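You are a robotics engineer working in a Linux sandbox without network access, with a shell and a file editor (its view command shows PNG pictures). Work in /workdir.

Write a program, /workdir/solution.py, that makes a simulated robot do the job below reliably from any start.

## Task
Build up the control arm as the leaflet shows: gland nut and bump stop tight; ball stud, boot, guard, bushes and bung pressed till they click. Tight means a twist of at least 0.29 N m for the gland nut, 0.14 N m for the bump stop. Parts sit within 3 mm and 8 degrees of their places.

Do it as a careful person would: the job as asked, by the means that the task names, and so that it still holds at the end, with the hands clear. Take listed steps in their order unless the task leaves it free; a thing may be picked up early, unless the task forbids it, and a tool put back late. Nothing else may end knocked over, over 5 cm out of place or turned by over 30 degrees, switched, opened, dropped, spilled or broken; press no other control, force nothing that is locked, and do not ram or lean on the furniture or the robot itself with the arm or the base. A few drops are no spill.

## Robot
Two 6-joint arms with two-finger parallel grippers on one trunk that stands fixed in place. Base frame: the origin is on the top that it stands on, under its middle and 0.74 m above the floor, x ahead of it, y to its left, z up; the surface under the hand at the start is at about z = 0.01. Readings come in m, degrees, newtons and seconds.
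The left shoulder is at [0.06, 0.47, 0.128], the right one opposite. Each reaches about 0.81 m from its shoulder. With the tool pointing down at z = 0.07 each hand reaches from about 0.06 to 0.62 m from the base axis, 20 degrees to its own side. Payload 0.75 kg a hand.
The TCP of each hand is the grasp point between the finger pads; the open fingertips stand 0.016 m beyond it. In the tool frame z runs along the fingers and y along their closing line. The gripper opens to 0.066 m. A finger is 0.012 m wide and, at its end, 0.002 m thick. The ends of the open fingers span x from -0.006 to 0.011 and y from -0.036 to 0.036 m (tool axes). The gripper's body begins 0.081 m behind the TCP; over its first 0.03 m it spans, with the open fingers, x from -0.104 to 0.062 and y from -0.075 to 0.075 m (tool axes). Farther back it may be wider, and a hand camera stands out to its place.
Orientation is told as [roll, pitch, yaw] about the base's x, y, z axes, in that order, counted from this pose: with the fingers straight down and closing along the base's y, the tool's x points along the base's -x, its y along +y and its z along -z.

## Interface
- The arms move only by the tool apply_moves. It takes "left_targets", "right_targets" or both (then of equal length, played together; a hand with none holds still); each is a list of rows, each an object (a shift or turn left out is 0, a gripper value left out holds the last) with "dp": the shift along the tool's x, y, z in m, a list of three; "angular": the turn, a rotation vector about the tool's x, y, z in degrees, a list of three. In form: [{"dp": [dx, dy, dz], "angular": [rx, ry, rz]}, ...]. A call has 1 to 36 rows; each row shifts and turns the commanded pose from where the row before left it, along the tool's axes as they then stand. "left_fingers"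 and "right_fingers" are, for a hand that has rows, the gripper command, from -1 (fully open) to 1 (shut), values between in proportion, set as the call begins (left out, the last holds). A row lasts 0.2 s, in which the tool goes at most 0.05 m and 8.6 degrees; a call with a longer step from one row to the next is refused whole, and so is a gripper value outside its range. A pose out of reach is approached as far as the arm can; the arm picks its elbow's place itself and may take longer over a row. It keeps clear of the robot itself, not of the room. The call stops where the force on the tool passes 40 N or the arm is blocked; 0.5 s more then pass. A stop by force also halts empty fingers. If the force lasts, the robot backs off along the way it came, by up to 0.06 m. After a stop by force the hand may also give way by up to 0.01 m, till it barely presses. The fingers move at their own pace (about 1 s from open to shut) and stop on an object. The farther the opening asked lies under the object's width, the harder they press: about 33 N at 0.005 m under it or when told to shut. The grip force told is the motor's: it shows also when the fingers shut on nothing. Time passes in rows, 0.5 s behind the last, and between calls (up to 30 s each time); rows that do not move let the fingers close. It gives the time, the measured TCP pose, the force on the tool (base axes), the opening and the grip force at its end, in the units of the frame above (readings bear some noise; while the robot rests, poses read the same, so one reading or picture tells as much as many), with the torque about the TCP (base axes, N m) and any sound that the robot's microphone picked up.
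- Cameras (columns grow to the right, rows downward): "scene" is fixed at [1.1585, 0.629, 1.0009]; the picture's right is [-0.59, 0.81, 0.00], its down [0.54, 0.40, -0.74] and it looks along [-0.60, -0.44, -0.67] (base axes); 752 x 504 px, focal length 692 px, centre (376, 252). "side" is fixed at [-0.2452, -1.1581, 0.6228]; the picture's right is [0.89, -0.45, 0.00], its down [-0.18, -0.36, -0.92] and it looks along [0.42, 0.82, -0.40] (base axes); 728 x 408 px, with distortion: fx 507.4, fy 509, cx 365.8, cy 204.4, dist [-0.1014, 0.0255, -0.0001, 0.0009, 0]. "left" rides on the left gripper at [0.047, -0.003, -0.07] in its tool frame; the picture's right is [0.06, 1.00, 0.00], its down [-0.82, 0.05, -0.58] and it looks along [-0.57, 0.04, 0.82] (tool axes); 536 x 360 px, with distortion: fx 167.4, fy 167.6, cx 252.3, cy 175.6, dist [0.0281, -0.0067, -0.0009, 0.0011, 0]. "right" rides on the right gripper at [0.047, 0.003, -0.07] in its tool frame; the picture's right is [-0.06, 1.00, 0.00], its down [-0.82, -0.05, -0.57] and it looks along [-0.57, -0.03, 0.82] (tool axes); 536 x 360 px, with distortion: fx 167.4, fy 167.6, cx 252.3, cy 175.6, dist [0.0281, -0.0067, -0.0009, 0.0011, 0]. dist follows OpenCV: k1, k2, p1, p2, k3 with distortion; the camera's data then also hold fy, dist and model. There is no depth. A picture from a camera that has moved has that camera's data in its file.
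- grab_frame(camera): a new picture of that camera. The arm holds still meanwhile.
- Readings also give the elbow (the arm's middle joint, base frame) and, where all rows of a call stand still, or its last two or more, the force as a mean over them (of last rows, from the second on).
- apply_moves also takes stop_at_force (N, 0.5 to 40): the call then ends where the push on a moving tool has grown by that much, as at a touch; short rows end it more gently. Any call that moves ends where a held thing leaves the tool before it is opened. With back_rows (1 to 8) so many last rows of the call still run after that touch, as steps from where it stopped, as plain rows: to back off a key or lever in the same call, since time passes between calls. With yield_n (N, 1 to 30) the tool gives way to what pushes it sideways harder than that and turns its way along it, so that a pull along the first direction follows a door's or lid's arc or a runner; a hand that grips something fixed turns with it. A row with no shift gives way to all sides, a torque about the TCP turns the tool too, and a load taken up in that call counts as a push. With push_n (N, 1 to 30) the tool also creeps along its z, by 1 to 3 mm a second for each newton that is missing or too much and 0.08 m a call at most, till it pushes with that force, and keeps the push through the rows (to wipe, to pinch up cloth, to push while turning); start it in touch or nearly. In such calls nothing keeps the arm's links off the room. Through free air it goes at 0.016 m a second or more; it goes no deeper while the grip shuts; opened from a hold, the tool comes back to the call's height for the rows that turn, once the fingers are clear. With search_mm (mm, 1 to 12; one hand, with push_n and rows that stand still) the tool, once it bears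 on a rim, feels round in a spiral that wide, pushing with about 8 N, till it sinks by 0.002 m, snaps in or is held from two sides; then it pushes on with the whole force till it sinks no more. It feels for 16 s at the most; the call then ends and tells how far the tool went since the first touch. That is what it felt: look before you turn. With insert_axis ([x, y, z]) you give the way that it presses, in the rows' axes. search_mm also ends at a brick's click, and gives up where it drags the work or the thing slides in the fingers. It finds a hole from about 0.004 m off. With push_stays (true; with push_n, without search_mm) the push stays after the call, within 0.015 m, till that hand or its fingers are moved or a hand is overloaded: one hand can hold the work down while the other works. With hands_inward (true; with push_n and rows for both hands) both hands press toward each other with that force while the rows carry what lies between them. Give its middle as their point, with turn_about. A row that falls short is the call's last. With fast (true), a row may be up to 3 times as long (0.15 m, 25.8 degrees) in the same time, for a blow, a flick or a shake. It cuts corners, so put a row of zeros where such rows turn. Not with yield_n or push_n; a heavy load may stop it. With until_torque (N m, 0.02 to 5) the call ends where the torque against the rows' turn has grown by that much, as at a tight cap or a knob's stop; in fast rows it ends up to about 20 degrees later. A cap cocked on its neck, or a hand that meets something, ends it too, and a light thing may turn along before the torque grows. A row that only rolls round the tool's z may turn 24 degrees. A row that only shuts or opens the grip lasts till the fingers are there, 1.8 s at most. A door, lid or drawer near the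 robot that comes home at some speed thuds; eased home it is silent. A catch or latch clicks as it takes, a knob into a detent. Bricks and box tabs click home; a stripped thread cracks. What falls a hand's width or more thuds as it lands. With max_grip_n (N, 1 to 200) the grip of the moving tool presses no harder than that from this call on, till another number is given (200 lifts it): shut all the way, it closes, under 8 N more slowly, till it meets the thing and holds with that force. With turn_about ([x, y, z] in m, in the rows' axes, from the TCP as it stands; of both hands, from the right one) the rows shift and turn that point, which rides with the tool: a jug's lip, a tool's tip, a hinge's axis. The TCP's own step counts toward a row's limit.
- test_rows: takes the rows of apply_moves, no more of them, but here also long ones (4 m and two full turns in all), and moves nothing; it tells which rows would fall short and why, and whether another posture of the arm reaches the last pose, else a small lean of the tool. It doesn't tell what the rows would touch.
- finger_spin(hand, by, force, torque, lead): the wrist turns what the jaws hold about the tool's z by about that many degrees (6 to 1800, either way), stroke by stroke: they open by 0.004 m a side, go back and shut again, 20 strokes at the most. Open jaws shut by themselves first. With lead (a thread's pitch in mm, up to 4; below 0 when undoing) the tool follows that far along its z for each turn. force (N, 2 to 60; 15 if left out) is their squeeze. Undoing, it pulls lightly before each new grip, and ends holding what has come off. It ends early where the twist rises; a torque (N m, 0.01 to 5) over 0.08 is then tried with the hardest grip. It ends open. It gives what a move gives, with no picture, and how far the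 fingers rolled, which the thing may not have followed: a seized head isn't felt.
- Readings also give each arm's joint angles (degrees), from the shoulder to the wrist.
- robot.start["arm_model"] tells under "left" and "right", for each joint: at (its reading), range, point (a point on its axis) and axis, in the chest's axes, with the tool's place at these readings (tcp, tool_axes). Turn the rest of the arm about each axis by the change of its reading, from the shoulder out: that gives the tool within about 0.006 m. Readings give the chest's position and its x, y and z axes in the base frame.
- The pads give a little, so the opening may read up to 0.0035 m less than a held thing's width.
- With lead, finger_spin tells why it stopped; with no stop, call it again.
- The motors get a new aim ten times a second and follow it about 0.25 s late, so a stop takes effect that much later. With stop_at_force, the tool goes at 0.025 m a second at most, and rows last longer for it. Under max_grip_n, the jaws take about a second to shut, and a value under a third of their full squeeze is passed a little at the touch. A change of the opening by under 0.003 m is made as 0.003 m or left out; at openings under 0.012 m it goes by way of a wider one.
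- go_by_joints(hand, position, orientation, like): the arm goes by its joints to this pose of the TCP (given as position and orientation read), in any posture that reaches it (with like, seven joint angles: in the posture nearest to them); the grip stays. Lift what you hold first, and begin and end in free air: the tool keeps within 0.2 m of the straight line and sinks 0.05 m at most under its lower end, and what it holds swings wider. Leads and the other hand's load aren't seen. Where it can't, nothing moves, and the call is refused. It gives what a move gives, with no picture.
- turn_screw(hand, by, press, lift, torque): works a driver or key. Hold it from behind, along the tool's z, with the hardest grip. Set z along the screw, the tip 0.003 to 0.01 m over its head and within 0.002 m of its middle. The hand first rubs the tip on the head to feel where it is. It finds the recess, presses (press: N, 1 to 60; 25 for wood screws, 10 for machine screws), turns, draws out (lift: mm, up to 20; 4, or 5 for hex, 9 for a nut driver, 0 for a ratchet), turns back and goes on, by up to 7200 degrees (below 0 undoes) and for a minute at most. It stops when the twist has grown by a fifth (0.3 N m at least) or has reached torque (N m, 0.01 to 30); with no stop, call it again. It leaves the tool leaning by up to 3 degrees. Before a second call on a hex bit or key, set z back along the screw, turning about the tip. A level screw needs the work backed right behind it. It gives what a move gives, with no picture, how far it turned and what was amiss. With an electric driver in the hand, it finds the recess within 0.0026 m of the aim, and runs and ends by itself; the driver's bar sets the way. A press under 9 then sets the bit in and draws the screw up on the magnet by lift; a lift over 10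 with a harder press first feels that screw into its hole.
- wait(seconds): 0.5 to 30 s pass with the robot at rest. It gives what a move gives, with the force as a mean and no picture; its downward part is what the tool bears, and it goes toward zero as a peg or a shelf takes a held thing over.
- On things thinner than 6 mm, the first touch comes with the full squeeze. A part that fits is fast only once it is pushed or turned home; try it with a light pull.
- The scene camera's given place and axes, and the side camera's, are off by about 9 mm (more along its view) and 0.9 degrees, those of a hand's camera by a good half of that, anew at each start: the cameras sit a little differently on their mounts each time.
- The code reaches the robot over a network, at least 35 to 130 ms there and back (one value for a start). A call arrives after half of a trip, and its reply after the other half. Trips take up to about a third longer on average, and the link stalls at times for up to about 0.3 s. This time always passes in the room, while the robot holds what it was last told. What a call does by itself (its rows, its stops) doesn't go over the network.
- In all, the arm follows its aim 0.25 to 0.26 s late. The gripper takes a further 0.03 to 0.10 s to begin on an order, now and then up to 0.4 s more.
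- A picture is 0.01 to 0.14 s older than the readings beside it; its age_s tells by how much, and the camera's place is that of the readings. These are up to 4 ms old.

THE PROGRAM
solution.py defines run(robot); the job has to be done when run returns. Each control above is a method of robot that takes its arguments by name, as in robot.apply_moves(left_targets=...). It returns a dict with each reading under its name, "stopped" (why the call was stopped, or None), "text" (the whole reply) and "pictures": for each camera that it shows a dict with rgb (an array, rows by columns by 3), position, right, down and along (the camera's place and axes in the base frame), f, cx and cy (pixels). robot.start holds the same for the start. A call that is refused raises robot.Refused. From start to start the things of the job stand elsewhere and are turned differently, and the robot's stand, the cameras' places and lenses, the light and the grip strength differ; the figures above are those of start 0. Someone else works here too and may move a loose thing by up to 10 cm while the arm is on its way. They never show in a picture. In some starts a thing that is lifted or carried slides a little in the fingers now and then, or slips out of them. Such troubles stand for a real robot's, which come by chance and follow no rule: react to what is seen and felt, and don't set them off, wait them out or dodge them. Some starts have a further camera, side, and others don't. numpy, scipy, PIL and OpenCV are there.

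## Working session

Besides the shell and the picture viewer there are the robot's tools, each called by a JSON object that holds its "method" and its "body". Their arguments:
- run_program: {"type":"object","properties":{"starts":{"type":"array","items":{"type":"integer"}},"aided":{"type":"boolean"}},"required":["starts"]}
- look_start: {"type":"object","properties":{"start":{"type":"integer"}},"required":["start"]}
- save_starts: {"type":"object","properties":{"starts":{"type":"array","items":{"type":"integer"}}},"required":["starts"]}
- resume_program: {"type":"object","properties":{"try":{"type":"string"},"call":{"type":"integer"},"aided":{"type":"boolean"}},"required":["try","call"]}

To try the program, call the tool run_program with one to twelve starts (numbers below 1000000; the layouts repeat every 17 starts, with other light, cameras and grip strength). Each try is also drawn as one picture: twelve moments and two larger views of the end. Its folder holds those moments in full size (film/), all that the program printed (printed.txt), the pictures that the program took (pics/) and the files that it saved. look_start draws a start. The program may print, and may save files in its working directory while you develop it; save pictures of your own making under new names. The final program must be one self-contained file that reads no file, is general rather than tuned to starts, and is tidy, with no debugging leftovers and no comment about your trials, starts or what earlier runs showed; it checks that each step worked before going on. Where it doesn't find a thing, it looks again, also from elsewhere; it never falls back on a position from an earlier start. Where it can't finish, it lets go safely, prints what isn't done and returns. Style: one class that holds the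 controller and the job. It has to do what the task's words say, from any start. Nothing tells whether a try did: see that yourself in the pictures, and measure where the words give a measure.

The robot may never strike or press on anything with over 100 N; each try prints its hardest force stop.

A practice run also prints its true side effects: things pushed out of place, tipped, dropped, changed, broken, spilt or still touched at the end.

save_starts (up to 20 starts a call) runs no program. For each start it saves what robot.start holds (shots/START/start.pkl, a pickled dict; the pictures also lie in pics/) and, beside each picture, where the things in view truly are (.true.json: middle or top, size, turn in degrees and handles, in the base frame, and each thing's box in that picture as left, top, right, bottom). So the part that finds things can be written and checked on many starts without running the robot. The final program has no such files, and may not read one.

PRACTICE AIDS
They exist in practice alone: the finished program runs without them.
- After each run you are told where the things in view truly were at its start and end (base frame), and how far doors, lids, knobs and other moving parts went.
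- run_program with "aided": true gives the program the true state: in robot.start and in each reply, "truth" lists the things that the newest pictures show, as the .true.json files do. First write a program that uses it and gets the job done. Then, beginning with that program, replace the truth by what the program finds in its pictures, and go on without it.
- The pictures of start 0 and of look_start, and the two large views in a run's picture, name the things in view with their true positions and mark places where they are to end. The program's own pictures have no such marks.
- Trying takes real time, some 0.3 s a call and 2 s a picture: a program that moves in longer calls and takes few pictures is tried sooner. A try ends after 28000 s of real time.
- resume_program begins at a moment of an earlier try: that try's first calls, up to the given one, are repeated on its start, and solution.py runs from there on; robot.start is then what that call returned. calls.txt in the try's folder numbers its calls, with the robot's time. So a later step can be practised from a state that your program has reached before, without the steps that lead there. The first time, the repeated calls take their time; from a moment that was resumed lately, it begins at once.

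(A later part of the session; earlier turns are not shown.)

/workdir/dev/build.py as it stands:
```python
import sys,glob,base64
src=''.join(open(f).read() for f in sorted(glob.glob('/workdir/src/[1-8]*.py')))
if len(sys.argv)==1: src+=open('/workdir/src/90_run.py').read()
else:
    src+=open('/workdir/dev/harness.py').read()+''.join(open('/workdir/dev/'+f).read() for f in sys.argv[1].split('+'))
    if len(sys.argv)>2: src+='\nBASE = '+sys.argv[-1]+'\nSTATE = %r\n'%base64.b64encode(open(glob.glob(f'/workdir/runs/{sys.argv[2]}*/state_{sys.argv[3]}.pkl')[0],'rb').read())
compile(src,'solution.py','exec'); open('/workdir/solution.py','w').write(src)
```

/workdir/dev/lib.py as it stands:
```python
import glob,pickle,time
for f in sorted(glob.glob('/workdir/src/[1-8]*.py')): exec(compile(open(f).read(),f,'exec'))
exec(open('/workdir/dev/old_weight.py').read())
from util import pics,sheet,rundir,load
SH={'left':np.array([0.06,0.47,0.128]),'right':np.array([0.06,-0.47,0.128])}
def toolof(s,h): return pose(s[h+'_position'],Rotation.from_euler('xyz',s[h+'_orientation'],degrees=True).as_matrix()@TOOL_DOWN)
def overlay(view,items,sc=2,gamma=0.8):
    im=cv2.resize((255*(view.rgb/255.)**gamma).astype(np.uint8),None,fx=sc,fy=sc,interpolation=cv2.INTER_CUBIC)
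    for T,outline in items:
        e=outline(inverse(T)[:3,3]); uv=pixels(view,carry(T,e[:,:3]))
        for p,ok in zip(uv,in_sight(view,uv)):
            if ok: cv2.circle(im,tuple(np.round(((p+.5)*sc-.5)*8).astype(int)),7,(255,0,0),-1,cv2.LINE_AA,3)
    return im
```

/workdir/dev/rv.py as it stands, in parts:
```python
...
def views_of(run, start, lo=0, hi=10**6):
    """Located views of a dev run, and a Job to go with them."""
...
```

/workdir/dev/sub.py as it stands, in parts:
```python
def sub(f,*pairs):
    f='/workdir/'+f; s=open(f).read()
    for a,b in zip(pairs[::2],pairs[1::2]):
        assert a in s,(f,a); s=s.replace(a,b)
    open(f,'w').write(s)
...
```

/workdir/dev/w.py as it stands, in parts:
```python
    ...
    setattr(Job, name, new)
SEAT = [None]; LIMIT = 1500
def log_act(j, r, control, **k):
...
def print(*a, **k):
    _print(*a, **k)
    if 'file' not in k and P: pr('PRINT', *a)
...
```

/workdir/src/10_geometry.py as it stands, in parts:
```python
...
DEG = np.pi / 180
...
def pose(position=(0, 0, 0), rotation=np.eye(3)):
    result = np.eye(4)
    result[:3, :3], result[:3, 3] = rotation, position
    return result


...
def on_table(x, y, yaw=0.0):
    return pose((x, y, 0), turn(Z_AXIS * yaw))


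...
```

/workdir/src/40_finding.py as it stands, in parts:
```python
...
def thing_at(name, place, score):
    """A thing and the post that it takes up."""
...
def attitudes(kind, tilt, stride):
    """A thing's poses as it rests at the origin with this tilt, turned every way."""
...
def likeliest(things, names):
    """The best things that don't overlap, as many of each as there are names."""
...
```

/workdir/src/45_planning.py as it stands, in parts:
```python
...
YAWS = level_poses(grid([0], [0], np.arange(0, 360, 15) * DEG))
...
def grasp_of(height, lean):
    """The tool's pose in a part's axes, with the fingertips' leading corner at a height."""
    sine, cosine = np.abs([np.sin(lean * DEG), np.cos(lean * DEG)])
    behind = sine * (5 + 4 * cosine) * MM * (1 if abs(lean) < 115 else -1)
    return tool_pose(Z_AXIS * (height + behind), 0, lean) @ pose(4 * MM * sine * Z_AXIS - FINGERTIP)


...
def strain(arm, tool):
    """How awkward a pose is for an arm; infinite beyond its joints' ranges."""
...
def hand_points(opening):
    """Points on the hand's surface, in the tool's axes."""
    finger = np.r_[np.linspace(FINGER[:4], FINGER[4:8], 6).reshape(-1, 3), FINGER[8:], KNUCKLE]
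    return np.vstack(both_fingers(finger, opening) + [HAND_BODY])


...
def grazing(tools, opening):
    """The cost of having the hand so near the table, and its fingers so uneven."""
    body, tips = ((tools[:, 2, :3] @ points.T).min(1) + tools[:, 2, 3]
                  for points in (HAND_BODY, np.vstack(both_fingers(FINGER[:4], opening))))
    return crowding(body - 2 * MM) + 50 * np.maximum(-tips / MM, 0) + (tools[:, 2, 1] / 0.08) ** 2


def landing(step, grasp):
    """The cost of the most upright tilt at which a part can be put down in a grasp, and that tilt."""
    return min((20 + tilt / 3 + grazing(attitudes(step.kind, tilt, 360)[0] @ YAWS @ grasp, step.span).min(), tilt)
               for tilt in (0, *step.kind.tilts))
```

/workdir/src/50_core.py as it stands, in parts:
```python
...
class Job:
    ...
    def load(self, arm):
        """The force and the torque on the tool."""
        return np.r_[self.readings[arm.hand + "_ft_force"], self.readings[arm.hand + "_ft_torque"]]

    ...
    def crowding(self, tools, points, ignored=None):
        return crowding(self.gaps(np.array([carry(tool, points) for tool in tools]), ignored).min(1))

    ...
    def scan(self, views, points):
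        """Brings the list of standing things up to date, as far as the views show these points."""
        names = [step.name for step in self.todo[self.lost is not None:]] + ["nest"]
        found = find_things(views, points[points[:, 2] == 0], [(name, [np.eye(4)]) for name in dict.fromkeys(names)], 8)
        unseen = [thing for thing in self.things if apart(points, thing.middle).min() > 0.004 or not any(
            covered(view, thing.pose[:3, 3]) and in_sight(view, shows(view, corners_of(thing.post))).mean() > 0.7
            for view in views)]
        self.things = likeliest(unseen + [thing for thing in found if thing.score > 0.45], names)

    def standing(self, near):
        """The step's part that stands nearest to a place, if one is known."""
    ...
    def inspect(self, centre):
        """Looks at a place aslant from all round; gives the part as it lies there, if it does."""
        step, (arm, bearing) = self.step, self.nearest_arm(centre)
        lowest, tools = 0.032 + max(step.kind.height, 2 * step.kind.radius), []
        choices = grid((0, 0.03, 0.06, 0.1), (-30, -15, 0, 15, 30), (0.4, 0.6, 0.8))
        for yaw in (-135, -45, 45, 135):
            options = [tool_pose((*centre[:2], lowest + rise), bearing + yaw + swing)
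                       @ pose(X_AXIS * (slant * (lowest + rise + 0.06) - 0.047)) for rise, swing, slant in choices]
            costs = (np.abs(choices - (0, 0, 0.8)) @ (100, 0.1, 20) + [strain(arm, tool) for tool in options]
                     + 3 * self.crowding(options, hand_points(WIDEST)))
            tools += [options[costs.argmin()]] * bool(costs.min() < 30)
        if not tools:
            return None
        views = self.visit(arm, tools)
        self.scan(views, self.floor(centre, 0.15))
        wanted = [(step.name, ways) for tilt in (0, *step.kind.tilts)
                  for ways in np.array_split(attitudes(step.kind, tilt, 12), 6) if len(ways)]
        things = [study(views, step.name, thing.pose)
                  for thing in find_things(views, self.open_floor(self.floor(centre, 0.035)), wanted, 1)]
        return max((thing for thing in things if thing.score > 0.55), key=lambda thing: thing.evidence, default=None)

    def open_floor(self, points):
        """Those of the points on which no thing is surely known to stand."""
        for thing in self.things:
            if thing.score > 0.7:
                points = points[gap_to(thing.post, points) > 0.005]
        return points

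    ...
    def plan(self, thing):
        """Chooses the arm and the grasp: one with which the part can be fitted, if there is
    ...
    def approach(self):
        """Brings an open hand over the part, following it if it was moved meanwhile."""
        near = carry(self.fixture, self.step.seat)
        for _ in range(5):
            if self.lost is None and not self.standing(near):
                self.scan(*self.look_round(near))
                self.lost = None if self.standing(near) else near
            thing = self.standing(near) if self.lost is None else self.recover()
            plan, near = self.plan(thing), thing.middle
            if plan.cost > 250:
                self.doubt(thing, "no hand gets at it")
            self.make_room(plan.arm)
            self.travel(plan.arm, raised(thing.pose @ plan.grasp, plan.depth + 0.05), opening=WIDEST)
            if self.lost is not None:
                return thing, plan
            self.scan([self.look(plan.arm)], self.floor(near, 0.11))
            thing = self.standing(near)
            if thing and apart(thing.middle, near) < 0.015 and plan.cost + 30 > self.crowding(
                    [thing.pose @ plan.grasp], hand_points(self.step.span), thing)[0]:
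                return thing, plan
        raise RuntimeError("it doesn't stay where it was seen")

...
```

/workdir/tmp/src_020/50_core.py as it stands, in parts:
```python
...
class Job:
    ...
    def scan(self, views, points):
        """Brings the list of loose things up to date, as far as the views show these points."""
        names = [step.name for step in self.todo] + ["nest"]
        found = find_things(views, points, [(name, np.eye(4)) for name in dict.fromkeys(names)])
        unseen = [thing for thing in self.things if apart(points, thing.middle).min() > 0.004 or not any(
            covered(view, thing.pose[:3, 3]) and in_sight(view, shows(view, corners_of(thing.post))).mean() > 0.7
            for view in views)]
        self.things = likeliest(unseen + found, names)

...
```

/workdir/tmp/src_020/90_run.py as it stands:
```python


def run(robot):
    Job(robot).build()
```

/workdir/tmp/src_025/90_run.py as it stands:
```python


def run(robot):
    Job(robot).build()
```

```bash
cd /workdir; for s in 5 6 7; do grep -h "INSPECT" runs/026_start$s/out.txt | cut -c1-210; echo; done | head -80
```

```text
[81 164s] INSPECT [189. 111.] bcup(0.148,0.098)0.93 [([0.146, 0.099, 0.009], 0)] 0/0:0.93/139 180/-0:0.38/64 90/-118:0.26/-111 90/126:0.24/-129 90/59:0.24/-131
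[131 241s] INSPECT [239. 319.] None [([0.173, 0.344, 0.01], 96)] 96/160:0.30/-95 96/-123:0.39/-104 96/98:0.27/-107 96/39:0.17/-116 96/-134:0.33/-134
[149 321s] INSPECT [176. 345.] bstud(0.175,0.342,tilt96,z15)0.80 [([0.173, 0.344, 0.01], 96)] 96/159:0.80/145 96/160:0.74/115 96/-6:0.34/-73 96/-25:0.33/-95 104/-94:0.30/-105
[182 393s] INSPECT [440. 510.] bstud(0.441,0.507,tilt96,z15)0.87 [([0.441, 0.51, 0.01], 96)] 96/90:0.87/147 96/106:0.51/-48 96/-90:0.36/-71 96/-74:0.34/-99 96/59:0.32/-123
[233 480s] INSPECT [507. 369.] None [([0.515, 0.456, 0.005], 0)]
[251 537s] INSPECT [516. 458.] bring(0.513,0.456)0.99 [([0.515, 0.456, 0.005], 0)] 0/0:0.99/125 180/0:0.55/-17 90/-170:0.19/-110 90/90:0.18/-111 90/-1:0.20/-118
[301 612s] INSPECT [250. 395.] gnut(0.247,0.393)0.89 [([0.247, 0.394, 0.009], 0)] 0/0:0.89/93 180/-0:0.38/-83 90/-60:0.29/-100 90/162:0.31/-101 90/-138:0.30/-102
[353 692s] INSPECT [459. 352.] jboot(0.454,0.353)0.95 [([0.455, 0.352, 0.012], 0)] 0/0:0.95/84 90/117:0.32/-57 90/165:0.28/-102 90/-101:0.31/-103 90/-168:0.28/-106
[409 775s] INSPECT [307. 576.] None [([0.344, 0.487, 0.019], 104)]
[427 832s] INSPECT [344. 486.] sguard(0.342,0.487,tilt103,z28)0.73 [([0.344, 0.487, 0.019], 104)] 103/-65:0.73/47 103/-65:0.72/44 103/6:0.34/-85 103/143:0.29/-101 103/-176:0.27/-104
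[438 864s] INSPECT [342. 487.] sguard(0.342,0.487,tilt103,z28)0.75 [([0.344, 0.487, 0.019], 104)] 103/-65:0.75/56 103/-65:0.74/55 103/5:0.35/-82 103/99:0.31/-119 103/-164:0.18/-122
[449 896s] INSPECT [342. 487.] sguard(0.342,0.487,tilt103,z28)0.75 [([0.344, 0.487, 0.019], 104)] 103/-65:0.75/56 103/-65:0.74/55 103/6:0.35/-82 103/-177:0.26/-108 103/96:0.33/-109
[477 949s] INSPECT [ 386. -150.] None [([0.357, -0.239, 0.026], 82)] 82/0:0.00/0 82/84:0.00/0 82/-96:0.00/0
[495 1012s] INSPECT [ 359. -240.] lbush(0.359,-0.239,tilt82,z23)0.88 [([0.357, -0.239, 0.026], 82)] 82/-112:0.88/106 82/-112:0.88/106 82/155:0.22/-113 0/0:0.15/-120 82/66:0.13/-124
[529 1075s] INSPECT [ 340. -490.] lbush(0.341,-0.488)0.97 [([0.341, -0.489, 0.022], 0)] 0/0:0.97/131 82/-23:0.30/-111 82/-168:0.29/-118 82/103:0.28/-121 82/-80:0.28/-124
[579 1150s] INSPECT [ 198. -176.] None [([0.158, -0.262, 0.022], 82)]
[597 1211s] INSPECT [ 158. -262.] sbush(0.158,-0.259,tilt82,z19)0.85 [([0.158, -0.262, 0.022], 82)] 82/-114:0.85/109 82/-114:0.85/109 82/35:0.25/-122 82/57:0.25/-123 82/139:0.23/-134
[629 1278s] INSPECT [ 310. -260.] sbush(0.310,-0.259,tilt82,z19)0.83 [([0.308, -0.26, 0.021], 82)] 82/121:0.83/103 82/121:0.83/103 82/-63:0.32/-111 82/-66:0.30/-114 82/13:0.29/-114
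[662 1337s] INSPECT [ 310. -260.] sbush(0.310,-0.258)0.94 [([0.31, -0.259, 0.022], 0)] 0/0:0.94/127 82/99:0.32/-111 82/-173:0.30/-117 82/14:0.33/-123 82/-22:0.30/-127
[713 1413s] INSPECT [ 422. -137.] None [([0.455, -0.168, 0.024], 0), ([0.403, -0.332, 0.024], 0)] 0/0:0.00/0 90/180:0.48/-10 90/-0:0.48/-11 90/180:0.47/-11 90/-0:0.48/-12
[731 1472s] INSPECT [ 455. -169.] bsleeve(0.457,-0.167)0.90 [([0.455, -0.168, 0.024], 0), ([0.403, -0.332, 0.024], 0)] 0/0:0.90/197 90/152:0.43/-100 90/-28:0.42/-108 90/-1:0.30/-133 90/179:0.30/-136
[784 1552s] INSPECT [ 350. -135.] None [([0.448, -0.22, 0.024], 0), ([0.375, -0.189, 0.024], 0)] 0/0:0.00/0 90/1:0.44/-18 90/-179:0.44/-20 90/-68:0.30/-34 90/108:0.26/-41
[802 1613s] INSPECT [ 377. -189.] bsleeve(0.377,-0.189)0.86 [([0.448, -0.22, 0.024], 0), ([0.375, -0.189, 0.024], 0)] 0/0:0.86/173 90/180:0.33/-79 90/-0:0.32/-81 90/-2:0.34/-114 90/178:0.33/-115
[881 1737s] INSPECT [153. -23.] bstop(0.151,0.017,tilt96,z18)0.88 [([0.148, 0.016, 0.016], 96)] 96/91:0.88/99 96/-95:0.47/-49 96/-5:0.40/-75 96/-3:0.39/-78 96/119:0.34/-85
[915 1810s] INSPECT [ 90. 210.] bstop(0.091,0.209)0.85 [([0.087, 0.211, 0.02], 0)] 0/0:0.85/99 96/-136:0.39/-77 96/-4:0.39/-79 96/-108:0.38/-83 96/64:0.37/-84
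[968 1893s] INSPECT [294. -29.] None [([0.243, -0.051, 0.068], 0)] 62/157:0.00/0 62/-108:0.00/0 90/0:0.00/0 90/-12:0.00/0 62/-151:0.02/-20

[81 162s] INSPECT [293. 365.] bcup(0.280,0.389)0.92 [([0.282, 0.39, 0.009], 0)] 0/0:0.92/145 180/-0:0.37/81 90/-14:0.29/-102 90/127:0.25/-105 90/35:0.29/-105
[134 251s] INSPECT [341.   7.] None [([0.471, -0.038, 0.01], 96)]
[147 320s] INSPECT [472. -38.] None [([0.471, -0.038, 0.01], 96)] 96/-6:0.52/22 96/-6:0.51/22 96/180:0.48/-31 96/172:0.46/-38 96/105:0.28/-39
[155 344s] INSPECT [ 311. -222.] None [([0.471, -0.038, 0.01], 96)] 96/118:0.00/0 96/-82:0.28/-72 96/-61:0.17/-72 96/-3:0.28/-88 96/106:0.14/-95
[164 376s] INSPECT [ 205. -167.] None [([0.471, -0.038, 0.01], 96)] 96/48:0.00/0 96/168:0.00/0 96/-106:0.36/-58 96/-124:0.27/-71 96/-60:0.25/-77
[173 401s] INSPECT [ 408. -112.] None [([0.471, -0.038, 0.01], 96)] 96/98:0.23/-112 96/-99:0.21/-158 96/-33:0.17/-187
[234 564s] INSPECT [471. -39.] bstud(0.471,-0.042,tilt96,z15)0.62 [([0.471, -0.038, 0.01], 96)] 96/-6:0.62/29 96/-6:0.62/27 96/179:0.46/-36 96/167:0.45/-38 0/0:0.04/-46
[243 590s] INSPECT [471. -42.] bstud(0.471,-0.041,tilt96,z15)0.66 [([0.471, -0.038, 0.01], 96)] 96/-8:0.66/35 96/-7:0.66/35 96/164:0.51/-22 96/178:0.42/-31 0/0:0.09/-44
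[275 652s] INSPECT [ 90. -90.] bstud(0.086,-0.088,tilt96,z15)0.85 [([0.085, -0.088, 0.01], 96)] 96/-120:0.85/158 96/-120:0.85/157 96/43:0.40/-53 96/60:0.43/-68 96/122:0.34/-92
[307 721s] INSPECT [140. -90.] bstud(0.143,-0.092)0.86 [([0.141, -0.091, 0.047], 0)] 0/0:0.86/118 96/88:0.43/-82 96/-89:0.34/-92 96/-148:0.40/-93 96/126:0.40/-100
[365 822s] INSPECT [164. 131.] None [([0.156, 0.19, 0.005], 0)]
[383 883s] INSPECT [154. 189.] bring(0.154,0.189)1.00 [([0.156, 0.19, 0.005], 0)] 0/0:1.00/128 180/-0:0.51/-32 90/107:0.30/-98 90/-175:0.26/-101 90/5:0.27/-103
[432 959s] INSPECT [361. 279.] gnut(0.354,0.314)0.87 [([0.356, 0.315, 0.009], 0)] 0/0:0.87/80 180/-0:0.37/-79 90/-71:0.29/-97 90/-23:0.30/-99 90/35:0.31/-100
[488 1046s] INSPECT [191.  36.] None [([0.144, -0.014, 0.012], 180)] 90/48:0.00/0 90/108:0.00/0 90/144:0.00/0 90/-156:0.00/0 90/-72:0.00/0
[506 1110s] INSPECT [143. -14.] jboot(0.145,-0.016,tilt180,z23)0.83 [([0.144, -0.014, 0.012], 180)] 180/-0:0.83/85 0/0:0.61/1 90/96:0.60/-6 90/-165:0.57/-8 90/-101:0.59/-14
[537 1175s] INSPECT [ 310. -540.] jboot(0.311,-0.540,tilt180,z23)0.86 [([0.311, -0.54, 0.012], 180)] 180/-0:0.86/98 90/-105:0.66/13 90/162:0.62/-1 90/73:0.62/-1 90/175:0.61/-3
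[570 1246s] INSPECT [ 310. -540.] jboot(0.308,-0.539,tilt90,z19)0.90 [([0.307, -0.539, 0.019], 89)] 90/120:0.90/85 90/120:0.90/85 90/163:0.56/-21 90/-16:0.51/-30 90/-41:0.50/-37
[603 1307s] INSPECT [ 90. -90.] jboot(0.089,-0.089)0.93 [([0.088, -0.089, 0.012], 0)] 0/0:0.93/79 90/40:0.30/-57 90/-35:0.26/-91 90/171:0.28/-92 180/0:0.26/-102
[661 1405s] INSPECT [289.  56.] None [([0.33, 0.114, 0.019], 103)] 0/0:0.00/0 103/24:0.00/0 103/96:0.00/0 103/156:0.00/0 103/180:0.00/0
[679 1470s] INSPECT [328. 114.] sguard(0.329,0.114,tilt103,z28)0.77 [([0.33, 0.114, 0.019], 103)] 103/-165:0.77/65 103/-54:0.37/-59 103/175:0.43/-63 103/-67:0.35/-84 103/11:0.26/-102
[712 1545s] INSPECT [440. 440.] sguard(0.438,0.440,tilt103,z28)0.75 [([0.44, 0.439, 0.019], 104)] 103/1:0.75/61 103/1:0.74/58 103/-178:0.32/-111 103/-112:0.30/-117 103/89:0.27/-126
[746 1606s] INSPECT [440. 440.] sguard(0.436,0.440)0.87 [([0.438, 0.439, 0.033], 0)] 0/0:0.87/113 103/136:0.30/-118 103/-44:0.30/-119 103/-62:0.28/-125 103/-131:0.27/-126
[801 1692s] INSPECT [ 371. -219.] None [([0.405, -0.185, 0.022], 0)] 82/0:0.00/0 82/-168:0.00/0 82/-12:0.00/0 180/-0:0.25/-162 82/-93:0.18/-165
[819 1761s] INSPECT [ 406. -185.] lbush(0.406,-0.186)0.92 [([0.405, -0.185, 0.022], 0)] 0/0:0.92/115 82/-38:0.31/-102 82/18:0.30/-103 82/110:0.28/-112 82/141:0.29/-116
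[869 1838s] INSPECT [ 386. -264.] None [([0.429, -0.315, 0.022], 0)] 82/0:0.00/0 82/-108:0.00/0 82/157:0.31/-56
[887 1901s] INSPECT [ 431. -315.] sbush(0.429,-0.316)0.94 [([0.429, -0.315, 0.022], 0)] 0/0:0.94/128 82/129:0.37/-100 82/171:0.31/-112 82/-42:0.30/-115 82/49:0.31/-116
[937 1982s] INSPECT [ 341. -257.] None [([0.12, -0.335, 0.024], 0), ([0.386, -0.335, 0.009], 90)] 90/120:0.00/0 90/-60:0.00/0 90/-90:0.50/-46 90/-0:0.29/-50 90/90:0.49/-51
[956 2053s] INSPECT [ 108. -342.] None [([0.12, -0.335, 0.024], 0), ([0.386, -0.335, 0.009], 90)] 90/-51:0.30/-174 90/-179:0.31/-177 90/129:0.29/-180 90/106:0.27/-183 90/1:0.30/-184
[965 2083s] INSPECT [ 388. -337.] bsleeve(0.388,-0.335,tilt90,z9)0.80 [([0.12, -0.335, 0.024], 0), ([0.386, -0.335, 0.009], 90)] 90/-94:0.80/124 90/86:0.78/115 90/0:0.38/-67 90/-180:0.38/-69 90/-73:0.42/-109
[998 2152s] INSPECT [ 300. -550.] bsleeve(0.302,-0.552)0.90 [([0.12, -0.335, 0.024], 0), ([0.302, -0.552, 0.024], 0)] 0/0:0.90/198 90/-65:0.35/-137 90/115:0.35/-139 90/114:0.33/-140 90/-158:0.32/-142
[1050 2234s] INSPECT [ 122. -336.] bsleeve(0.119,-0.342)0.87 [([0.118, -0.34, 0.024], 0), ([0.31, -0.548, 0.024], 0)] 0/0:0.87/178 90/-77:0.43/-117 90/105:0.43/-119 90/-77:0.43/-119 90/104:0.43/-121
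[1101 2316s] INSPECT [ 349. -421.] bstop(0.347,-0.420)0.87 [([0.347, -0.42, 0.02], 0)] 0/0:0.87/108 96/-143:0.41/-70 96/57:0.39/-74 96/-122:0.38/-76 96/-58:0.40/-80
[1153 2396s] INSPECT [ 200. -419.] dbung(0.193,-0.389,tilt180,z20)0.80 [([0.192, -0.388, 0.01], 180)] 180/-0:0.80/70 62/51:0.76/44 62/117:0.75/37 62/-44:0.68/31 62/-59:0.70/31
[1185 2461s] INSPECT [ 400. -510.] dbung(0.393,-0.509,tilt90,z11)0.90 [([0.393, -0.509, 0.012], 90)] 90/90:0.90/98 0/0:0.70/30 62/114:0.63/2 62/105:0.63/1 62/-32:0.55/-12
[1216 2518s] INSPECT [ 400. -510.] dbung(0.401,-0.509)0.94 [([0.401, -0.508, 0.01], 0)] 0/0:0.94/88 62/73:0.69/19 62/-123:0.68/15 62/-146:0.64/4 52/130:0.66/4

[81 155s] INSPECT [347. 217.] None [([0.329, 0.271, 0.009], 0)] 90/-92:0.09/-60 90/-62:0.09/-63 180/-0:0.04/-67 90/-130:0.08/-68 90/90:0.11/-77
[99 225s] INSPECT [328. 270.] bcup(0.328,0.271)0.87 [([0.329, 0.271, 0.009], 0)] 0/0:0.87/126 180/0:0.33/54 90/129:0.30/-105 90/-30:0.30/-107 90/-121:0.29/-114
[151 301s] INSPECT [496. 183.] None [([0.55, 0.289, 0.01], 96)] 96/96:0.32/-114 96/-96:0.23/-168
[167 371s] INSPECT [549. 289.] bstud(0.549,0.288,tilt96,z15)0.79 [([0.55, 0.289, 0.01], 96)] 96/93:0.79/120 96/102:0.57/-0 96/-84:0.36/-74 96/-63:0.29/-131 96/-156:0.34/-132
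[218 458s] INSPECT [461. 244.] bring(0.484,0.262)1.00 [([0.484, 0.263, 0.005], 0)] 0/0:1.00/128 180/0:0.56/-14 90/-161:0.24/-88 90/-93:0.25/-98 90/-18:0.26/-104
[269 533s] INSPECT [438. 276.] None [([0.546, 0.306, 0.009], 180)] 0/0:0.46/-44 90/-117:0.32/-98 90/-122:0.31/-103 90/52:0.31/-107 90/-50:0.29/-108
[287 596s] INSPECT [546. 305.] gnut(0.545,0.306,tilt180,z17)0.76 [([0.546, 0.306, 0.009], 180)] 180/-0:0.76/59 0/0:0.47/-41 90/158:0.34/-90 90/73:0.35/-90 90/-8:0.33/-93
[320 660s] INSPECT [490. 540.] gnut(0.491,0.544,tilt90,z26)0.79 [([0.493, 0.541, 0.026], 90)] 90/-91:0.79/65 90/-91:0.79/64 90/91:0.68/37 90/95:0.57/-10 90/-127:0.38/-67
[353 719s] INSPECT [440. 470.] gnut(0.441,0.471)0.86 [([0.44, 0.469, 0.009], 0)] 0/0:0.86/83 180/0:0.39/-78 90/0:0.32/-99 90/168:0.30/-106 90/172:0.30/-107
[431 829s] INSPECT [378. 226.] jboot(0.350,0.233)0.92 [([0.35, 0.233, 0.012], 0)] 0/0:0.92/75 90/18:0.38/-58 180/-0:0.43/-58 90/168:0.34/-71 90/111:0.30/-79
[487 911s] INSPECT [287. 400.] None [([0.228, 0.44, 0.033], 0)]
[505 976s] INSPECT [229. 441.] sguard(0.227,0.441)0.86 [([0.228, 0.44, 0.033], 0)] 0/0:0.86/109 103/-161:0.29/-110 103/121:0.26/-133 103/113:0.25/-134 103/-66:0.24/-142
[560 1056s] INSPECT [ 495. -341.] None [([0.457, -0.379, 0.026], 82)]
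[578 1118s] INSPECT [ 457. -380.] lbush(0.458,-0.381,tilt82,z23)0.66 [([0.457, -0.379, 0.026], 82)] 82/-167:0.66/122 82/-167:0.66/122 82/104:0.23/-105 82/11:0.10/-113 82/-39:0.16/-115
[611 1178s] INSPECT [ 130. -220.] lbush(0.130,-0.220)0.99 [([0.129, -0.218, 0.022], 0)] 0/0:0.99/138 82/-2:0.31/-103 82/-124:0.31/-103 82/55:0.32/-105 82/-33:0.31/-106
[661 1250s] INSPECT [ 360. -227.] None [([0.357, -0.285, 0.022], 0)]
[679 1311s] INSPECT [ 357. -286.] sbush(0.357,-0.286)0.93 [([0.357, -0.285, 0.022], 0)] 0/0:0.93/125 82/-177:0.30/-117 82/-1:0.30/-119 82/56:0.29/-120 82/151:0.27/-129
```

```bash
cd /workdir; cat dev/sub.py dev/rv.py dev/t_plan.py dev/harness.py dev/lg
```

```text
def sub(f,*pairs):
    f='/workdir/'+f; s=open(f).read()
    for a,b in zip(pairs[::2],pairs[1::2]):
        assert a in s,(f,a); s=s.replace(a,b)
    open(f,'w').write(s)
import re
def method(name,new,upto=None,f='/workdir/src/50_core.py'):
    s=open(f).read()
    a=s.index('    def %s('%name); m=re.compile(r'^    (def |# ---|@)',re.M).search(s,s.index('    def %s('%(upto or name))+5)
    open(f,'w').write(s[:a]+(new.strip('\n')+'\n' if new else '')+(('\n' if new else '')+s[m.start():] if m else ''))
def func(f,name,new,upto=None):
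    f='/workdir/src/'+f; s=open(f).read()
    a=s.index('\ndef %s('%name)+1; m=re.compile(r'^\S',re.M).search(s,s.index('\n',s.index('\ndef %s('%(upto or name))+1))
    open(f,'w').write(s[:a]+(new.strip('\n')+'\n\n\n' if new else '')+(s[m.start():] if m else ''))
from lib import *
import sys
def views_of(run, start, lo=0, hi=10**6):
    """Located views of a dev run, and a Job to go with them."""
    d=glob.glob(f'/workdir/runs/{run:03d}_start{start}')[0]
    L=pickle.load(open(d+'/log.pkl','rb'))
    sts=sorted((int(f.split('_')[-1][:-4]),f) for f in glob.glob(d+'/state_*.pkl'))
    f=[f for n,f in sts if n<=max(lo,sts[0][0])][-1]
    j=Job.__new__(Job); vars(j).update(pickle.load(open(f,'rb'))); j.todo=STEPS[len(STEPS)-len(j.todo):]
    vars(j).setdefault('fixed', vars(j).get('trunk')); [vars(j).setdefault(*kv) for kv in (('lost', None), ('balked', []), ('dropped', False))]
    for t in j.things+j.fitted: t.kind=KINDS[t.name]
    out=[]
    for e in L:
        if e['name']=='pic' and lo<=e['n']<=hi:
            arm=j.arms[e['cam']=='right']; v=make_view(e['pic']); v.arm,v.opening,v.held=arm,e['opening'],e['held']
            v.tool_read=v.read@inverse(arm.stated_mount); j.locate(v); v.n=e['n']; v.truth=e['truth']; v.tag=e['tag']; out.append(v)
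    return j,out
def crop(view,point,items=(),r=45,sc=4):
    im=overlay(view,[(inverse(view.camera)@T,o) for T,o in items],sc)
    u,v=(shows(view,np.array(point))*sc).astype(int); im=np.pad(im,((r*sc,r*sc),(r*sc,r*sc),(0,0)))
    if not(0<=u<im.shape[1]-2*r*sc and 0<=v<im.shape[0]-2*r*sc): return None
    c=im[v:v+2*r*sc,u:u+2*r*sc].copy(); cv2.putText(c,str(view.n),(3,16),0,0.6,(255,255,0),2); return c
from lib import *
from util import start
from layouts import things
import data
FX={r[1]%17:data.CAMS[r,'left'][1] for r in data.RUNS}
for s in sorted(FX):
    j=Job(SimpleNamespace(start=start(s))); j.fixture=FX[s]; T=things(s)
    for t in T:
        if t['name']=='leaflet': j.leaflet=on_table(*t['centre'][:2],(t['yaw']+90)*DEG)
        elif t['name'] in KINDS: j.things.append(thing_at(t['name'],on_table(*t['centre'][:2]),1))
    j.things.append(thing_at('nest',j.fixture@pose((.0425,.2755,0)),1)); o=''; t0=time.time()
    while j.todo:
        c=[t for t in j.things if t.name==j.step.name]
        if c:
            t=c[0]
            for k in range(3):
                p=j.plan(t); o+=f" {t.name.split()[-1][:4]}:{p.arm.hand[0]}{np.arccos(-p.grasp[2,2])/DEG:.0f}/{p.cost:.0f}"; j.things=[x for x in j.things if x is not t]
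                if p.fitting: break
                p.arm.held=inverse(p.grasp); t,g=j.free_place(p.arm); p.arm.held=None; pl=t.pose; j.things.append(t); o+=f'>({pl[0,3]:.2f},{pl[1,3]:.2f})'
        st=j.todo.pop(0); j.fitted.append(thing_at(st.name,raised(j.fixture@pose(st.seat),st.home),1))
    print(s,j.fixture[:2,3].round(2),o,round(time.time()-t0))


# ================================================================ dev harness
import pickle, time, base64, traceback
np.set_printoptions(precision=2, suppress=True, linewidth=200)
class Proxy:
    def __init__(s, robot):
        s._r = robot; s.start = robot.start; s.Refused = robot.Refused; s.log = []; s.last = robot.start
        s.truth = robot.start.get('truth'); s.out = open('out.txt', 'w'); s.n = BASE
    def __getattr__(s, name):
        def call(**k):
            r = getattr(s._r, name)(**k); s.n += 1
            if r.get('truth'): s.truth = r['truth']
            if name == 'grab_frame':
                s.log.append(dict(name='pic', n=s.n, cam=k['camera'], tag='', pic=r['pictures'][k['camera']], truth=r.get('truth'),
                                  state={a: b for a, b in s.last.items() if a not in ('pictures', 'text', 'truth')}))
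            else:
                if 'clock' in r: s.last = r
                s.log.append(dict(name=name, n=s.n, args=k, reply={a: b for a, b in r.items() if a != 'pictures'}))
            return r
        return call
P = None
def pr(*a):
    if P is None: print(*a)
    else: print(f'[{P.n} {P.last["clock"]:.0f}s]', *a, file=P.out, flush=True)
USUAL = ('hardest', 'clock', 'left_', 'right_', 'chest', 'left joints', 'right joints', 'text', 'pictures', 'truth', 'stopped')
def extra(r): return {k: v for k, v in r.items() if not k.startswith(USUAL) or (k == 'stopped' and v)}
def tw(T): return np.r_[T[:3, 3] * 1e3, turn_vector(T[:3, :3]) / DEG].round(1)
def lean(T): return np.r_[T[:3, 3] * 1e3, T[:2, 2] / DEG].round(1)
def truth(name): return [(np.array(t['centre']) * 1e3, t['tilt']) for t in P.truth or [] if t['name'] == name]
def state_of(job): return {k: v for k, v in vars(job).items() if k not in ('robot', 'readings')}
def checkpoint(job, tag):
    pickle.dump(state_of(job), open(f'state_{P.n}.pkl', 'wb')); pr('CHECKPOINT', P.n, tag)
STATE, BASE = None, 0
def run(robot):
    global P
    P = Proxy(robot)
    if STATE:
        job = Job.__new__(Job); vars(job).update(pickle.loads(base64.b64decode(STATE))); job.robot, job.readings = P, robot.start; vars(job).setdefault('fixed', vars(job).get('trunk')); [vars(job).setdefault(*kv) for kv in (('lost', None), ('balked', []), ('dropped', False))]
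        job.todo = STEPS[len(STEPS) - len(job.todo):]
        for t in job.things + job.fitted: t.kind = KINDS[t.name]
    else:
        job = Job(P)
    t = time.process_time()
    try: exp(job)
    except Exception: pr(traceback.format_exc()); print('EXCEPTION')
    finally:
        import resource; pr('cpu', round(time.process_time() - t), 'MB', resource.getrusage(0).ru_maxrss >> 10); pickle.dump(P.log, open('log.pkl', 'wb'))
#!/bin/bash
# lg run start from to [pattern]
awk -v a=$3 -v b=$4 '{n=substr($1,2)+0} n>=a && n<=b' /workdir/runs/$(printf %03d $1)_start$2/out.txt | sed 's/array//g; s/  */ /g; s/\[ /[/g; s/ \]/]/g; s/install\///; s/finish\///' | grep -E "${5:-.}" | cut -c1-${W:-210}
```

```bash
cd /workdir/dev; cat > /tmp/e.py <<'EOF'
from sub import *
sub('src/50_core.py',
'''        names = [step.name for step in self.todo[self.lost is not None:]] + ["nest"]
''','''        names = [step.name for step in self.todo] + ["nest"]
        dubious = self.step.name if self.lost is not None else None
''',
'''        self.things = likeliest(unseen + [thing for thing in found if thing.score > 0.45], names)
''','''        self.things = likeliest(unseen + [thing for thing in found
                                          if thing.score > (0.7 if thing.name == dubious else 0.45)], names)
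''',
'''        return max((thing for thing in things if thing.score > 0.55), key=lambda thing: thing.evidence, default=None)
''','''        return max((thing for thing in things if thing.score > 0.5 and thing.evidence > 15),
                   key=lambda thing: thing.evidence, default=None)
''',
'''        """Those of the points on which no thing is surely known to stand."""
        for thing in self.things:
            if thing.score > 0.7:
''','''        """Those of the points on which no other kind of thing is surely known to stand."""
        for thing in self.things:
            if thing.score > 0.7 and thing.name != self.step.name:
''')
EOF
cp /tmp/e.py e_tmp.py; python3 e_tmp.py; rm e_tmp.py
W=220 ./lg 26 5 390 430 'scan|plan|PRINT|CHECK|INSPECT'
cat > /tmp/t.py <<'EOF'
import sys; sys.path.insert(0,'/workdir/dev')
from rv import *
j,vs=views_of(26,5,420,428)
L=pickle.load(open('/workdir/runs/026_start5/log.pkl','rb'))
e=[e for e in L if e['name']=='inspect' and e['n']==427][0]
j.things=e['things']
for t in j.things+j.fitted: print(t.name,t.middle.round(3),round(t.score,2), t in j.fitted if False else '')
print(j.step.name)
k=j.step.kind
att=on_table(0,0,-65*DEG)@attitudes(k,103,360)[0]
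th=thing_at(j.step.name,pose((0.342,0.487,0))@att,0.75)
step=j.step; tilt=103
for arm in j.arms[:1]:
  for lean in np.outer((1, -1), tilt - np.array([0, 20, 32, 38, 41, 44, 47, 50])).ravel():
    g=grasp_of(step.hold,lean)
    tools=th.pose@YAWS@g
    gr=grazing(tools,step.span); st=np.array([strain(arm,t) for t in tools]); cr=j.crowding(tools,hand_points(step.span),th)
    i=(gr+st+cr).argmin(); print(lean,gr[i].round(),st[i].round(),cr[i].round(), landing(step,YAWS[i]@g))
EOF
python3 /tmp/t.py
```

```text
[399 754s] PRINT it slipped out of the fingers
[409 775s] scan + -
[409 775s] INSPECT [307. 576.] None [([0.344, 0.487, 0.019], 104)]
[418 798s] scan + -
[427 832s] scan + -
[427 832s] INSPECT [344. 486.] sguard(0.342,0.487,tilt103,z28)0.73 [([0.344, 0.487, 0.019], 104)] 103/-65:0.73/47 103/-65:0.72/44 103/6:0.34/-85 103/143:0.29/-101 103/-176:0.27/-104
[427 832s] plan sguard(0.342,0.487,tilt103,z28)0.73 left move cost 343.6 lean 103 q [-5. -14. 153. 42. 19. 30.]
[427 832s] PRINT no hand gets at it
small arm bush [ 0.162 -0.257  0.022] 0.94 
bush sleeve [ 0.402 -0.331  0.024] 0.9 
large arm bush [ 0.367 -0.223  0.022] 0.9 
bush sleeve [ 0.467 -0.188  0.024] 0.89 
bump stop [ 0.241 -0.365  0.02 ] 0.85 
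drain bung [ 0.145 -0.134  0.01 ] 0.84 
nest [0.365 0.32  0.009] 0.7 
ball cup [0.15  0.1   0.008] 0.5 
ball stud [0.38  0.5   0.047] 0.5 
bearing ring [0.49  0.46  0.005] 0.5 
gland nut [0.31  0.4   0.008] 0.5 
joint boot [0.45  0.36  0.012] 0.5 
stud guard
103 37.0 1.0 324.0 (np.float64(54.333333333333336), 103)
83 0.0 3.0 420.0 (np.float64(54.333333333333336), 103)
71 10.0 3.0 399.0 (np.float64(54.333333333333336), 103)
65 10.0 3.0 380.0 (np.float64(54.333333333333336), 103)
62 10.0 3.0 380.0 (np.float64(54.333333333333336), 103)
59 10.0 3.0 379.0 (np.float64(54.333333333333336), 103)
56 11.0 4.0 380.0 (np.float64(54.41965144030315), 103)
53 11.0 4.0 382.0 (np.float64(54.860886416607585), 103)
-103 37.0 3.0 234.0 (np.float64(54.333333333333336), 103)
-83 37.0 5.0 271.0 (np.float64(54.333333333333336), 103)
-71 37.0 5.0 292.0 (np.float64(54.333333333333336), 103)
-65 40.0 5.0 302.0 (np.float64(54.333333333333336), 103)
-62 11.0 1.0 378.0 (np.float64(54.43073910323274), 103)
-59 13.0 1.0 378.0 (np.float64(48.1660368754182), 0)
-56 2.0 2.0 421.0 (np.float64(21.91645274809354), 0)
-53 143.0 2.0 420.0 (np.float64(20.89814560844819), 0)
```

```bash
cd /workdir/dev; python3 - <<'EOF'
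from sub import *
sub('src/50_core.py','''            if plan.cost > 250:
                self.doubt''','''            if plan.cost > (250 if self.lost is None else 700):
                self.doubt''')
EOF
grep -n "out of reach" ../runs/026_start7/out.txt | cut -c1-200; n=$(grep "out of reach" ../runs/026_start7/out.txt | head -1 | sed 's/\[//; s/ .*//'); W=240 ./lg 26 7 $((n-8)) $((n+1))
```

```text
904:[983 2124s]   . l approach/recover/inspect/visit/travel tip [-54.9 364.9  75.    0.2  -0.1] w65.9 F [0.3, -0.6, 2.1]  {'left hand out of reach, approached as far as the arm can': "row 26 (row 26: 
905:[983 2124s] PRINT the left arm stopped: out of reach
[976 2067s] . r approach/recover/look_over/tour/visit/travel tip [311.9 -448.1 232.6 -0.8 0.5] w65.9 F [1.5, -0.4, 1.4] 
[977 2071s] . r approach/recover/look_over/tour/visit/travel tip [242.6 -649.1 229.7 -0.6 1.] w65.9 F [-0.4, 0.5, 0.7] 
[978 2071s] scan + dbung(0.258,-0.245)0.98 bsleeve(0.525,-0.217)0.90 bstop(0.408,-0.415)0.74 nnest(0.415,0.269)0.64 - bsleeve(0.393,-0.510)0.93
[979 2108s] . r approach/recover/inspect/nearest_arm/make_room/park/travel tip [317.8 -502.1 204.4 -0.2 -0.4] w65.9 F [-0.2, 0.5, 1.2] 
[980 2116s] . l approach/recover/inspect/visit/travel tip [-19.9 261.4 99.2 1.1 1.2] w65.9 F [-0.6, -2.8, 0.8] 
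[981 2119s] . l approach/recover/inspect/visit/travel tip [-117.4 363.9 62.8 0.8 0.3] w65.9 F [0.6, -0.5, 1.3] 
[983 2124s] . l approach/recover/inspect/visit/travel tip [-54.9 364.9 75. 0.2 -0.1] w65.9 F [0.3, -0.6, 2.1] {'left hand out of reach, approached as far as the arm can': "row 26 (row 26: the arm woul
[983 2124s] PRINT the left arm stopped: out of reach
[984 2125s] . l back_off/let_go tip [-54.9 364.9 74.7 0.1 -0.2] w65.9 F [-1.1, 0.4, 1.5] 
```

```bash
cd /workdir/dev; grep -n "dubious\|evidence > 15\|else 700" ../src/50_core.py; python3 - <<'EOF'
import pickle
L=pickle.load(open('/workdir/runs/026_start7/log.pkl','rb'))
for e in L:
    if e['n'] in (980,981,982,983) and e['name']=='apply_moves':
        print(e['n'], e['reply']['left_joint angles'], e['reply']['left_position'])
        if e['n']==983: print(e['reply']['text'][:1500])
EOF
W=200 ./lg 26 7 984 1100 'INSPECT|PRINT|RESULT'
```

```text
291:        dubious = self.step.name if self.lost is not None else None
297:                                          if thing.score > (0.7 if thing.name == dubious else 0.45)], names)
346:        return max((thing for thing in things if thing.score > 0.5 and thing.evidence > 15),
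438:            if plan.cost > (250 if self.lost is None else 700):
980 [111.6, -20.7, 0.0, 133.3, 0.9, 68.9, -114.0] [-0.0241, 0.2654, 0.1148]
981 [149.3, -20.9, 0.0, 141.3, 1.3, 60.6, -145.1] [-0.1174, 0.3696, 0.0782]
983 [138.4, -34.6, 0.0, 147.9, 1.3, 66.8, -96.4] [-0.0578, 0.3709, 0.0904]
clock: 2124.5
left_position: [-0.0578, 0.3709, 0.0904]
left_orientation: [0.0, -1.2, 125.8]
left_ft_force: [0.3, -0.6, 2.1]
left_ft_torque: [0.06, -0.05, -0.01]
left_gripper_width: 0.0659
left_grasp_force: 0.0
left_joint angles: [138.4, -34.6, 0.0, 147.9, 1.3, 66.8, -96.4]
left_elbow: [0.1509, 0.5509, 0.4091]
left hand out of reach, approached as far as the arm can: row 26 (row 26: the arm would meet the robot's body; short by 0.011 m and 0.0 degrees)
right_position: [0.3202, -0.4993, 0.2185]
right_orientation: [0.8, 0.0, 13.4]
right_ft_force: [-0.5, -0.7, 0.6]
right_ft_torque: [0.0, 0.0, 0.01]
right_gripper_width: 0.0659
right_grasp_force: 0.0
right_joint angles: [-7.1, -18.1, 0.0, 110.7, 0.7, 87.8, -20.5]
right_elbow: [0.0239, -0.465, 0.4322]
left joints allow a turn about the tool's z of: [70.0, 0.0]
chest position: [0.0, 0.0001, 0.1279]
chest axes: [[1.0, 0.0, 0.0], [0.0, 1.0, 0.0], [0.0, 0.0, 1.0]]
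[995 2154s] INSPECT [473. -175.] None [([0.392, -0.509, 0.024], 0), ([0.524, -0.215, 0.024], 0)] 0/0:0.00/0 90/-12:0.43/-37 90/176:0.32/-37 90/-180:0.52/-47 90/-12:0.25/-49
[1012 2211s] INSPECT [472. -174.] None [([0.392, -0.509, 0.024], 0), ([0.524, -0.215, 0.024], 0)] 0/0:0.00/0 90/-11:0.45/-30 90/-166:0.32/-40 90/-16:0.31/-40 90/164:0.30/-46
[1021 2235s] INSPECT [335. -56.] None [([0.392, -0.509, 0.024], 0), ([0.524, -0.215, 0.024], 0)] 90/-172:0.12/-7 90/8:0.12/-7 90/136:0.42/-57 0/0:0.34/-65 90/-43:0.36/-78
[1029 2257s] INSPECT [375. -23.] None [([0.392, -0.509, 0.024], 0), ([0.524, -0.215, 0.024], 0)] 90/0:0.00/0 90/180:0.00/0 0/0:0.36/-41 90/118:0.45/-74 90/-65:0.46/-76
[1037 2279s] INSPECT [388. -47.] None [([0.392, -0.509, 0.024], 0), ([0.524, -0.215, 0.024], 0)] 0/0:0.00/0 90/96:0.00/0 90/-84:0.00/0 90/-59:0.48/-54 90/121:0.47/-59
[1045 2302s] INSPECT [365. -73.] None [([0.392, -0.509, 0.024], 0), ([0.524, -0.215, 0.024], 0)] 0/0:0.00/0 90/-11:0.50/-15 90/-24:0.50/-26 90/156:0.49/-33 90/174:0.30/-63
```

```bash
cd /workdir/dev; sed -i 's/LIMIT = 1500/LIMIT = 3000/' w.py; python3 build.py w.py; cp -r ../src ../tmp/src_027
```

```text
(no output)
```

{"method": "run_program", "body": {"starts": [29,30], "aided": true}}

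```text
start 29: the program ran to its end; ended at 907 s after 625 calls; force stops 0; side effects: none; picture: runs/027_start29/film.png
truly, at the start (base frame, m): ball cup middle [0.201, -0.103, 0.009], turned 5.0 degrees; bearing ring middle [0.527, 0.291, 0.005], turned 8.0 degrees; bush sleeve middle [0.397, -0.4, 0.024], turned -148.0 degrees; bush sleeve middle [0.203, -0.3, 0.024], turned 106.0 degrees; ball stud middle [0.496, 0.154, 0.047], turned 96.0 degrees; gland nut middle [0.294, 0.199, 0.009], turned 90.0 degrees; joint boot middle [0.656, 0.252, 0.012], turned -68.0 degrees; stud guard middle [0.593, 0.362, 0.033], turned -132.0 degrees; small arm bush middle [0.61, -0.459, 0.022], turned -91.0 degrees; large arm bush middle [0.487, -0.446, 0.022], turned 86.0 degrees; bump stop middle [0.251, -0.367, 0.02], turned 138.0 degrees; drain bung middle [0.155, -0.344, 0.01], turned 6.0 degrees; leaflet middle [0.606, -0.102, 0.133], turned -93.0 degrees
truly, at the end (base frame, m): ball cup middle [0.335, 0.05, 0.046], turned 38.0 degrees; bearing ring middle [0.335, 0.049, 0.059], turned -68.0 degrees; bush sleeve middle [0.435, -0.255, 0.046], turned -117.0 degrees; bush sleeve middle [0.31, -0.185, 0.046], turned 104.0 degrees; ball stud middle [0.335, 0.05, 0.089], turned 85.0 degrees; gland nut middle [0.335, 0.05, 0.065], turned 136.0 degrees; joint boot middle [0.335, 0.05, 0.081], turned -109.0 degrees; stud guard middle [0.335, 0.05, 0.104], turned -177.0 degrees; small arm bush middle [0.31, -0.185, 0.045], turned -47.0 degrees; large arm bush middle [0.435, -0.255, 0.045], turned 116.0 degrees; bump stop middle [0.333, -0.045, 0.074], turned 173.0 degrees; drain bung middle [0.387, -0.175, 0.063], turned -10.0 degrees
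gland nut: it slipped out of the fingers; trying again
small arm bush: it caught on the way into its seat; trying again
The control arm is built up.

start 30: the program ran to its end; ended at 898 s after 615 calls; force stops 0; side effects: none; picture: runs/027_start30/film.png
truly, at the start (base frame, m): ball cup middle [0.311, 0.279, 0.009], turned 31.0 degrees; bearing ring middle [0.447, 0.502, 0.005], turned 159.0 degrees; bush sleeve middle [0.633, -0.401, 0.024], turned -60.0 degrees; bush sleeve middle [0.195, -0.272, 0.024], turned 81.0 degrees; ball stud middle [0.182, 0.348, 0.047], turned -150.0 degrees; gland nut middle [0.558, 0.422, 0.009], turned -175.0 degrees; joint boot middle [0.568, 0.255, 0.012], turned -28.0 degrees; stud guard middle [0.428, 0.354, 0.033], turned -143.0 degrees; small arm bush middle [0.568, -0.327, 0.022], turned -170.0 degrees; large arm bush middle [0.557, -0.175, 0.022], turned -172.0 degrees; bump stop middle [0.307, -0.316, 0.02], turned 31.0 degrees; drain bung middle [0.481, -0.38, 0.01], turned -3.0 degrees; leaflet middle [0.715, 0.098, 0.133], turned -89.0 degrees
truly, at the end (base frame, m): ball cup middle [0.335, 0.15, 0.046], turned 15.0 degrees; bearing ring middle [0.335, 0.15, 0.059], turned 114.0 degrees; bush sleeve middle [0.31, -0.085, 0.046], turned 59.0 degrees; bush sleeve middle [0.435, -0.155, 0.046], turned 66.0 degrees; ball stud middle [0.335, 0.15, 0.089], turned -150.0 degrees; gland nut middle [0.335, 0.15, 0.065], turned 140.0 degrees; joint boot middle [0.335, 0.15, 0.081], turned -43.0 degrees; stud guard middle [0.335, 0.15, 0.104], turned -145.0 degrees; small arm bush middle [0.31, -0.085, 0.045], turned -125.0 degrees; large arm bush middle [0.435, -0.155, 0.045], turned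 -172.0 degrees; bump stop middle [0.333, 0.055, 0.074], turned 110.0 degrees; drain bung middle [0.387, -0.075, 0.063], turned 21.0 degrees; parts bin middle [0.716, -0.531, 0.063], turned -88.0 degrees
bush sleeve: the fingers didn't get round it; trying again
The control arm is built up.
```

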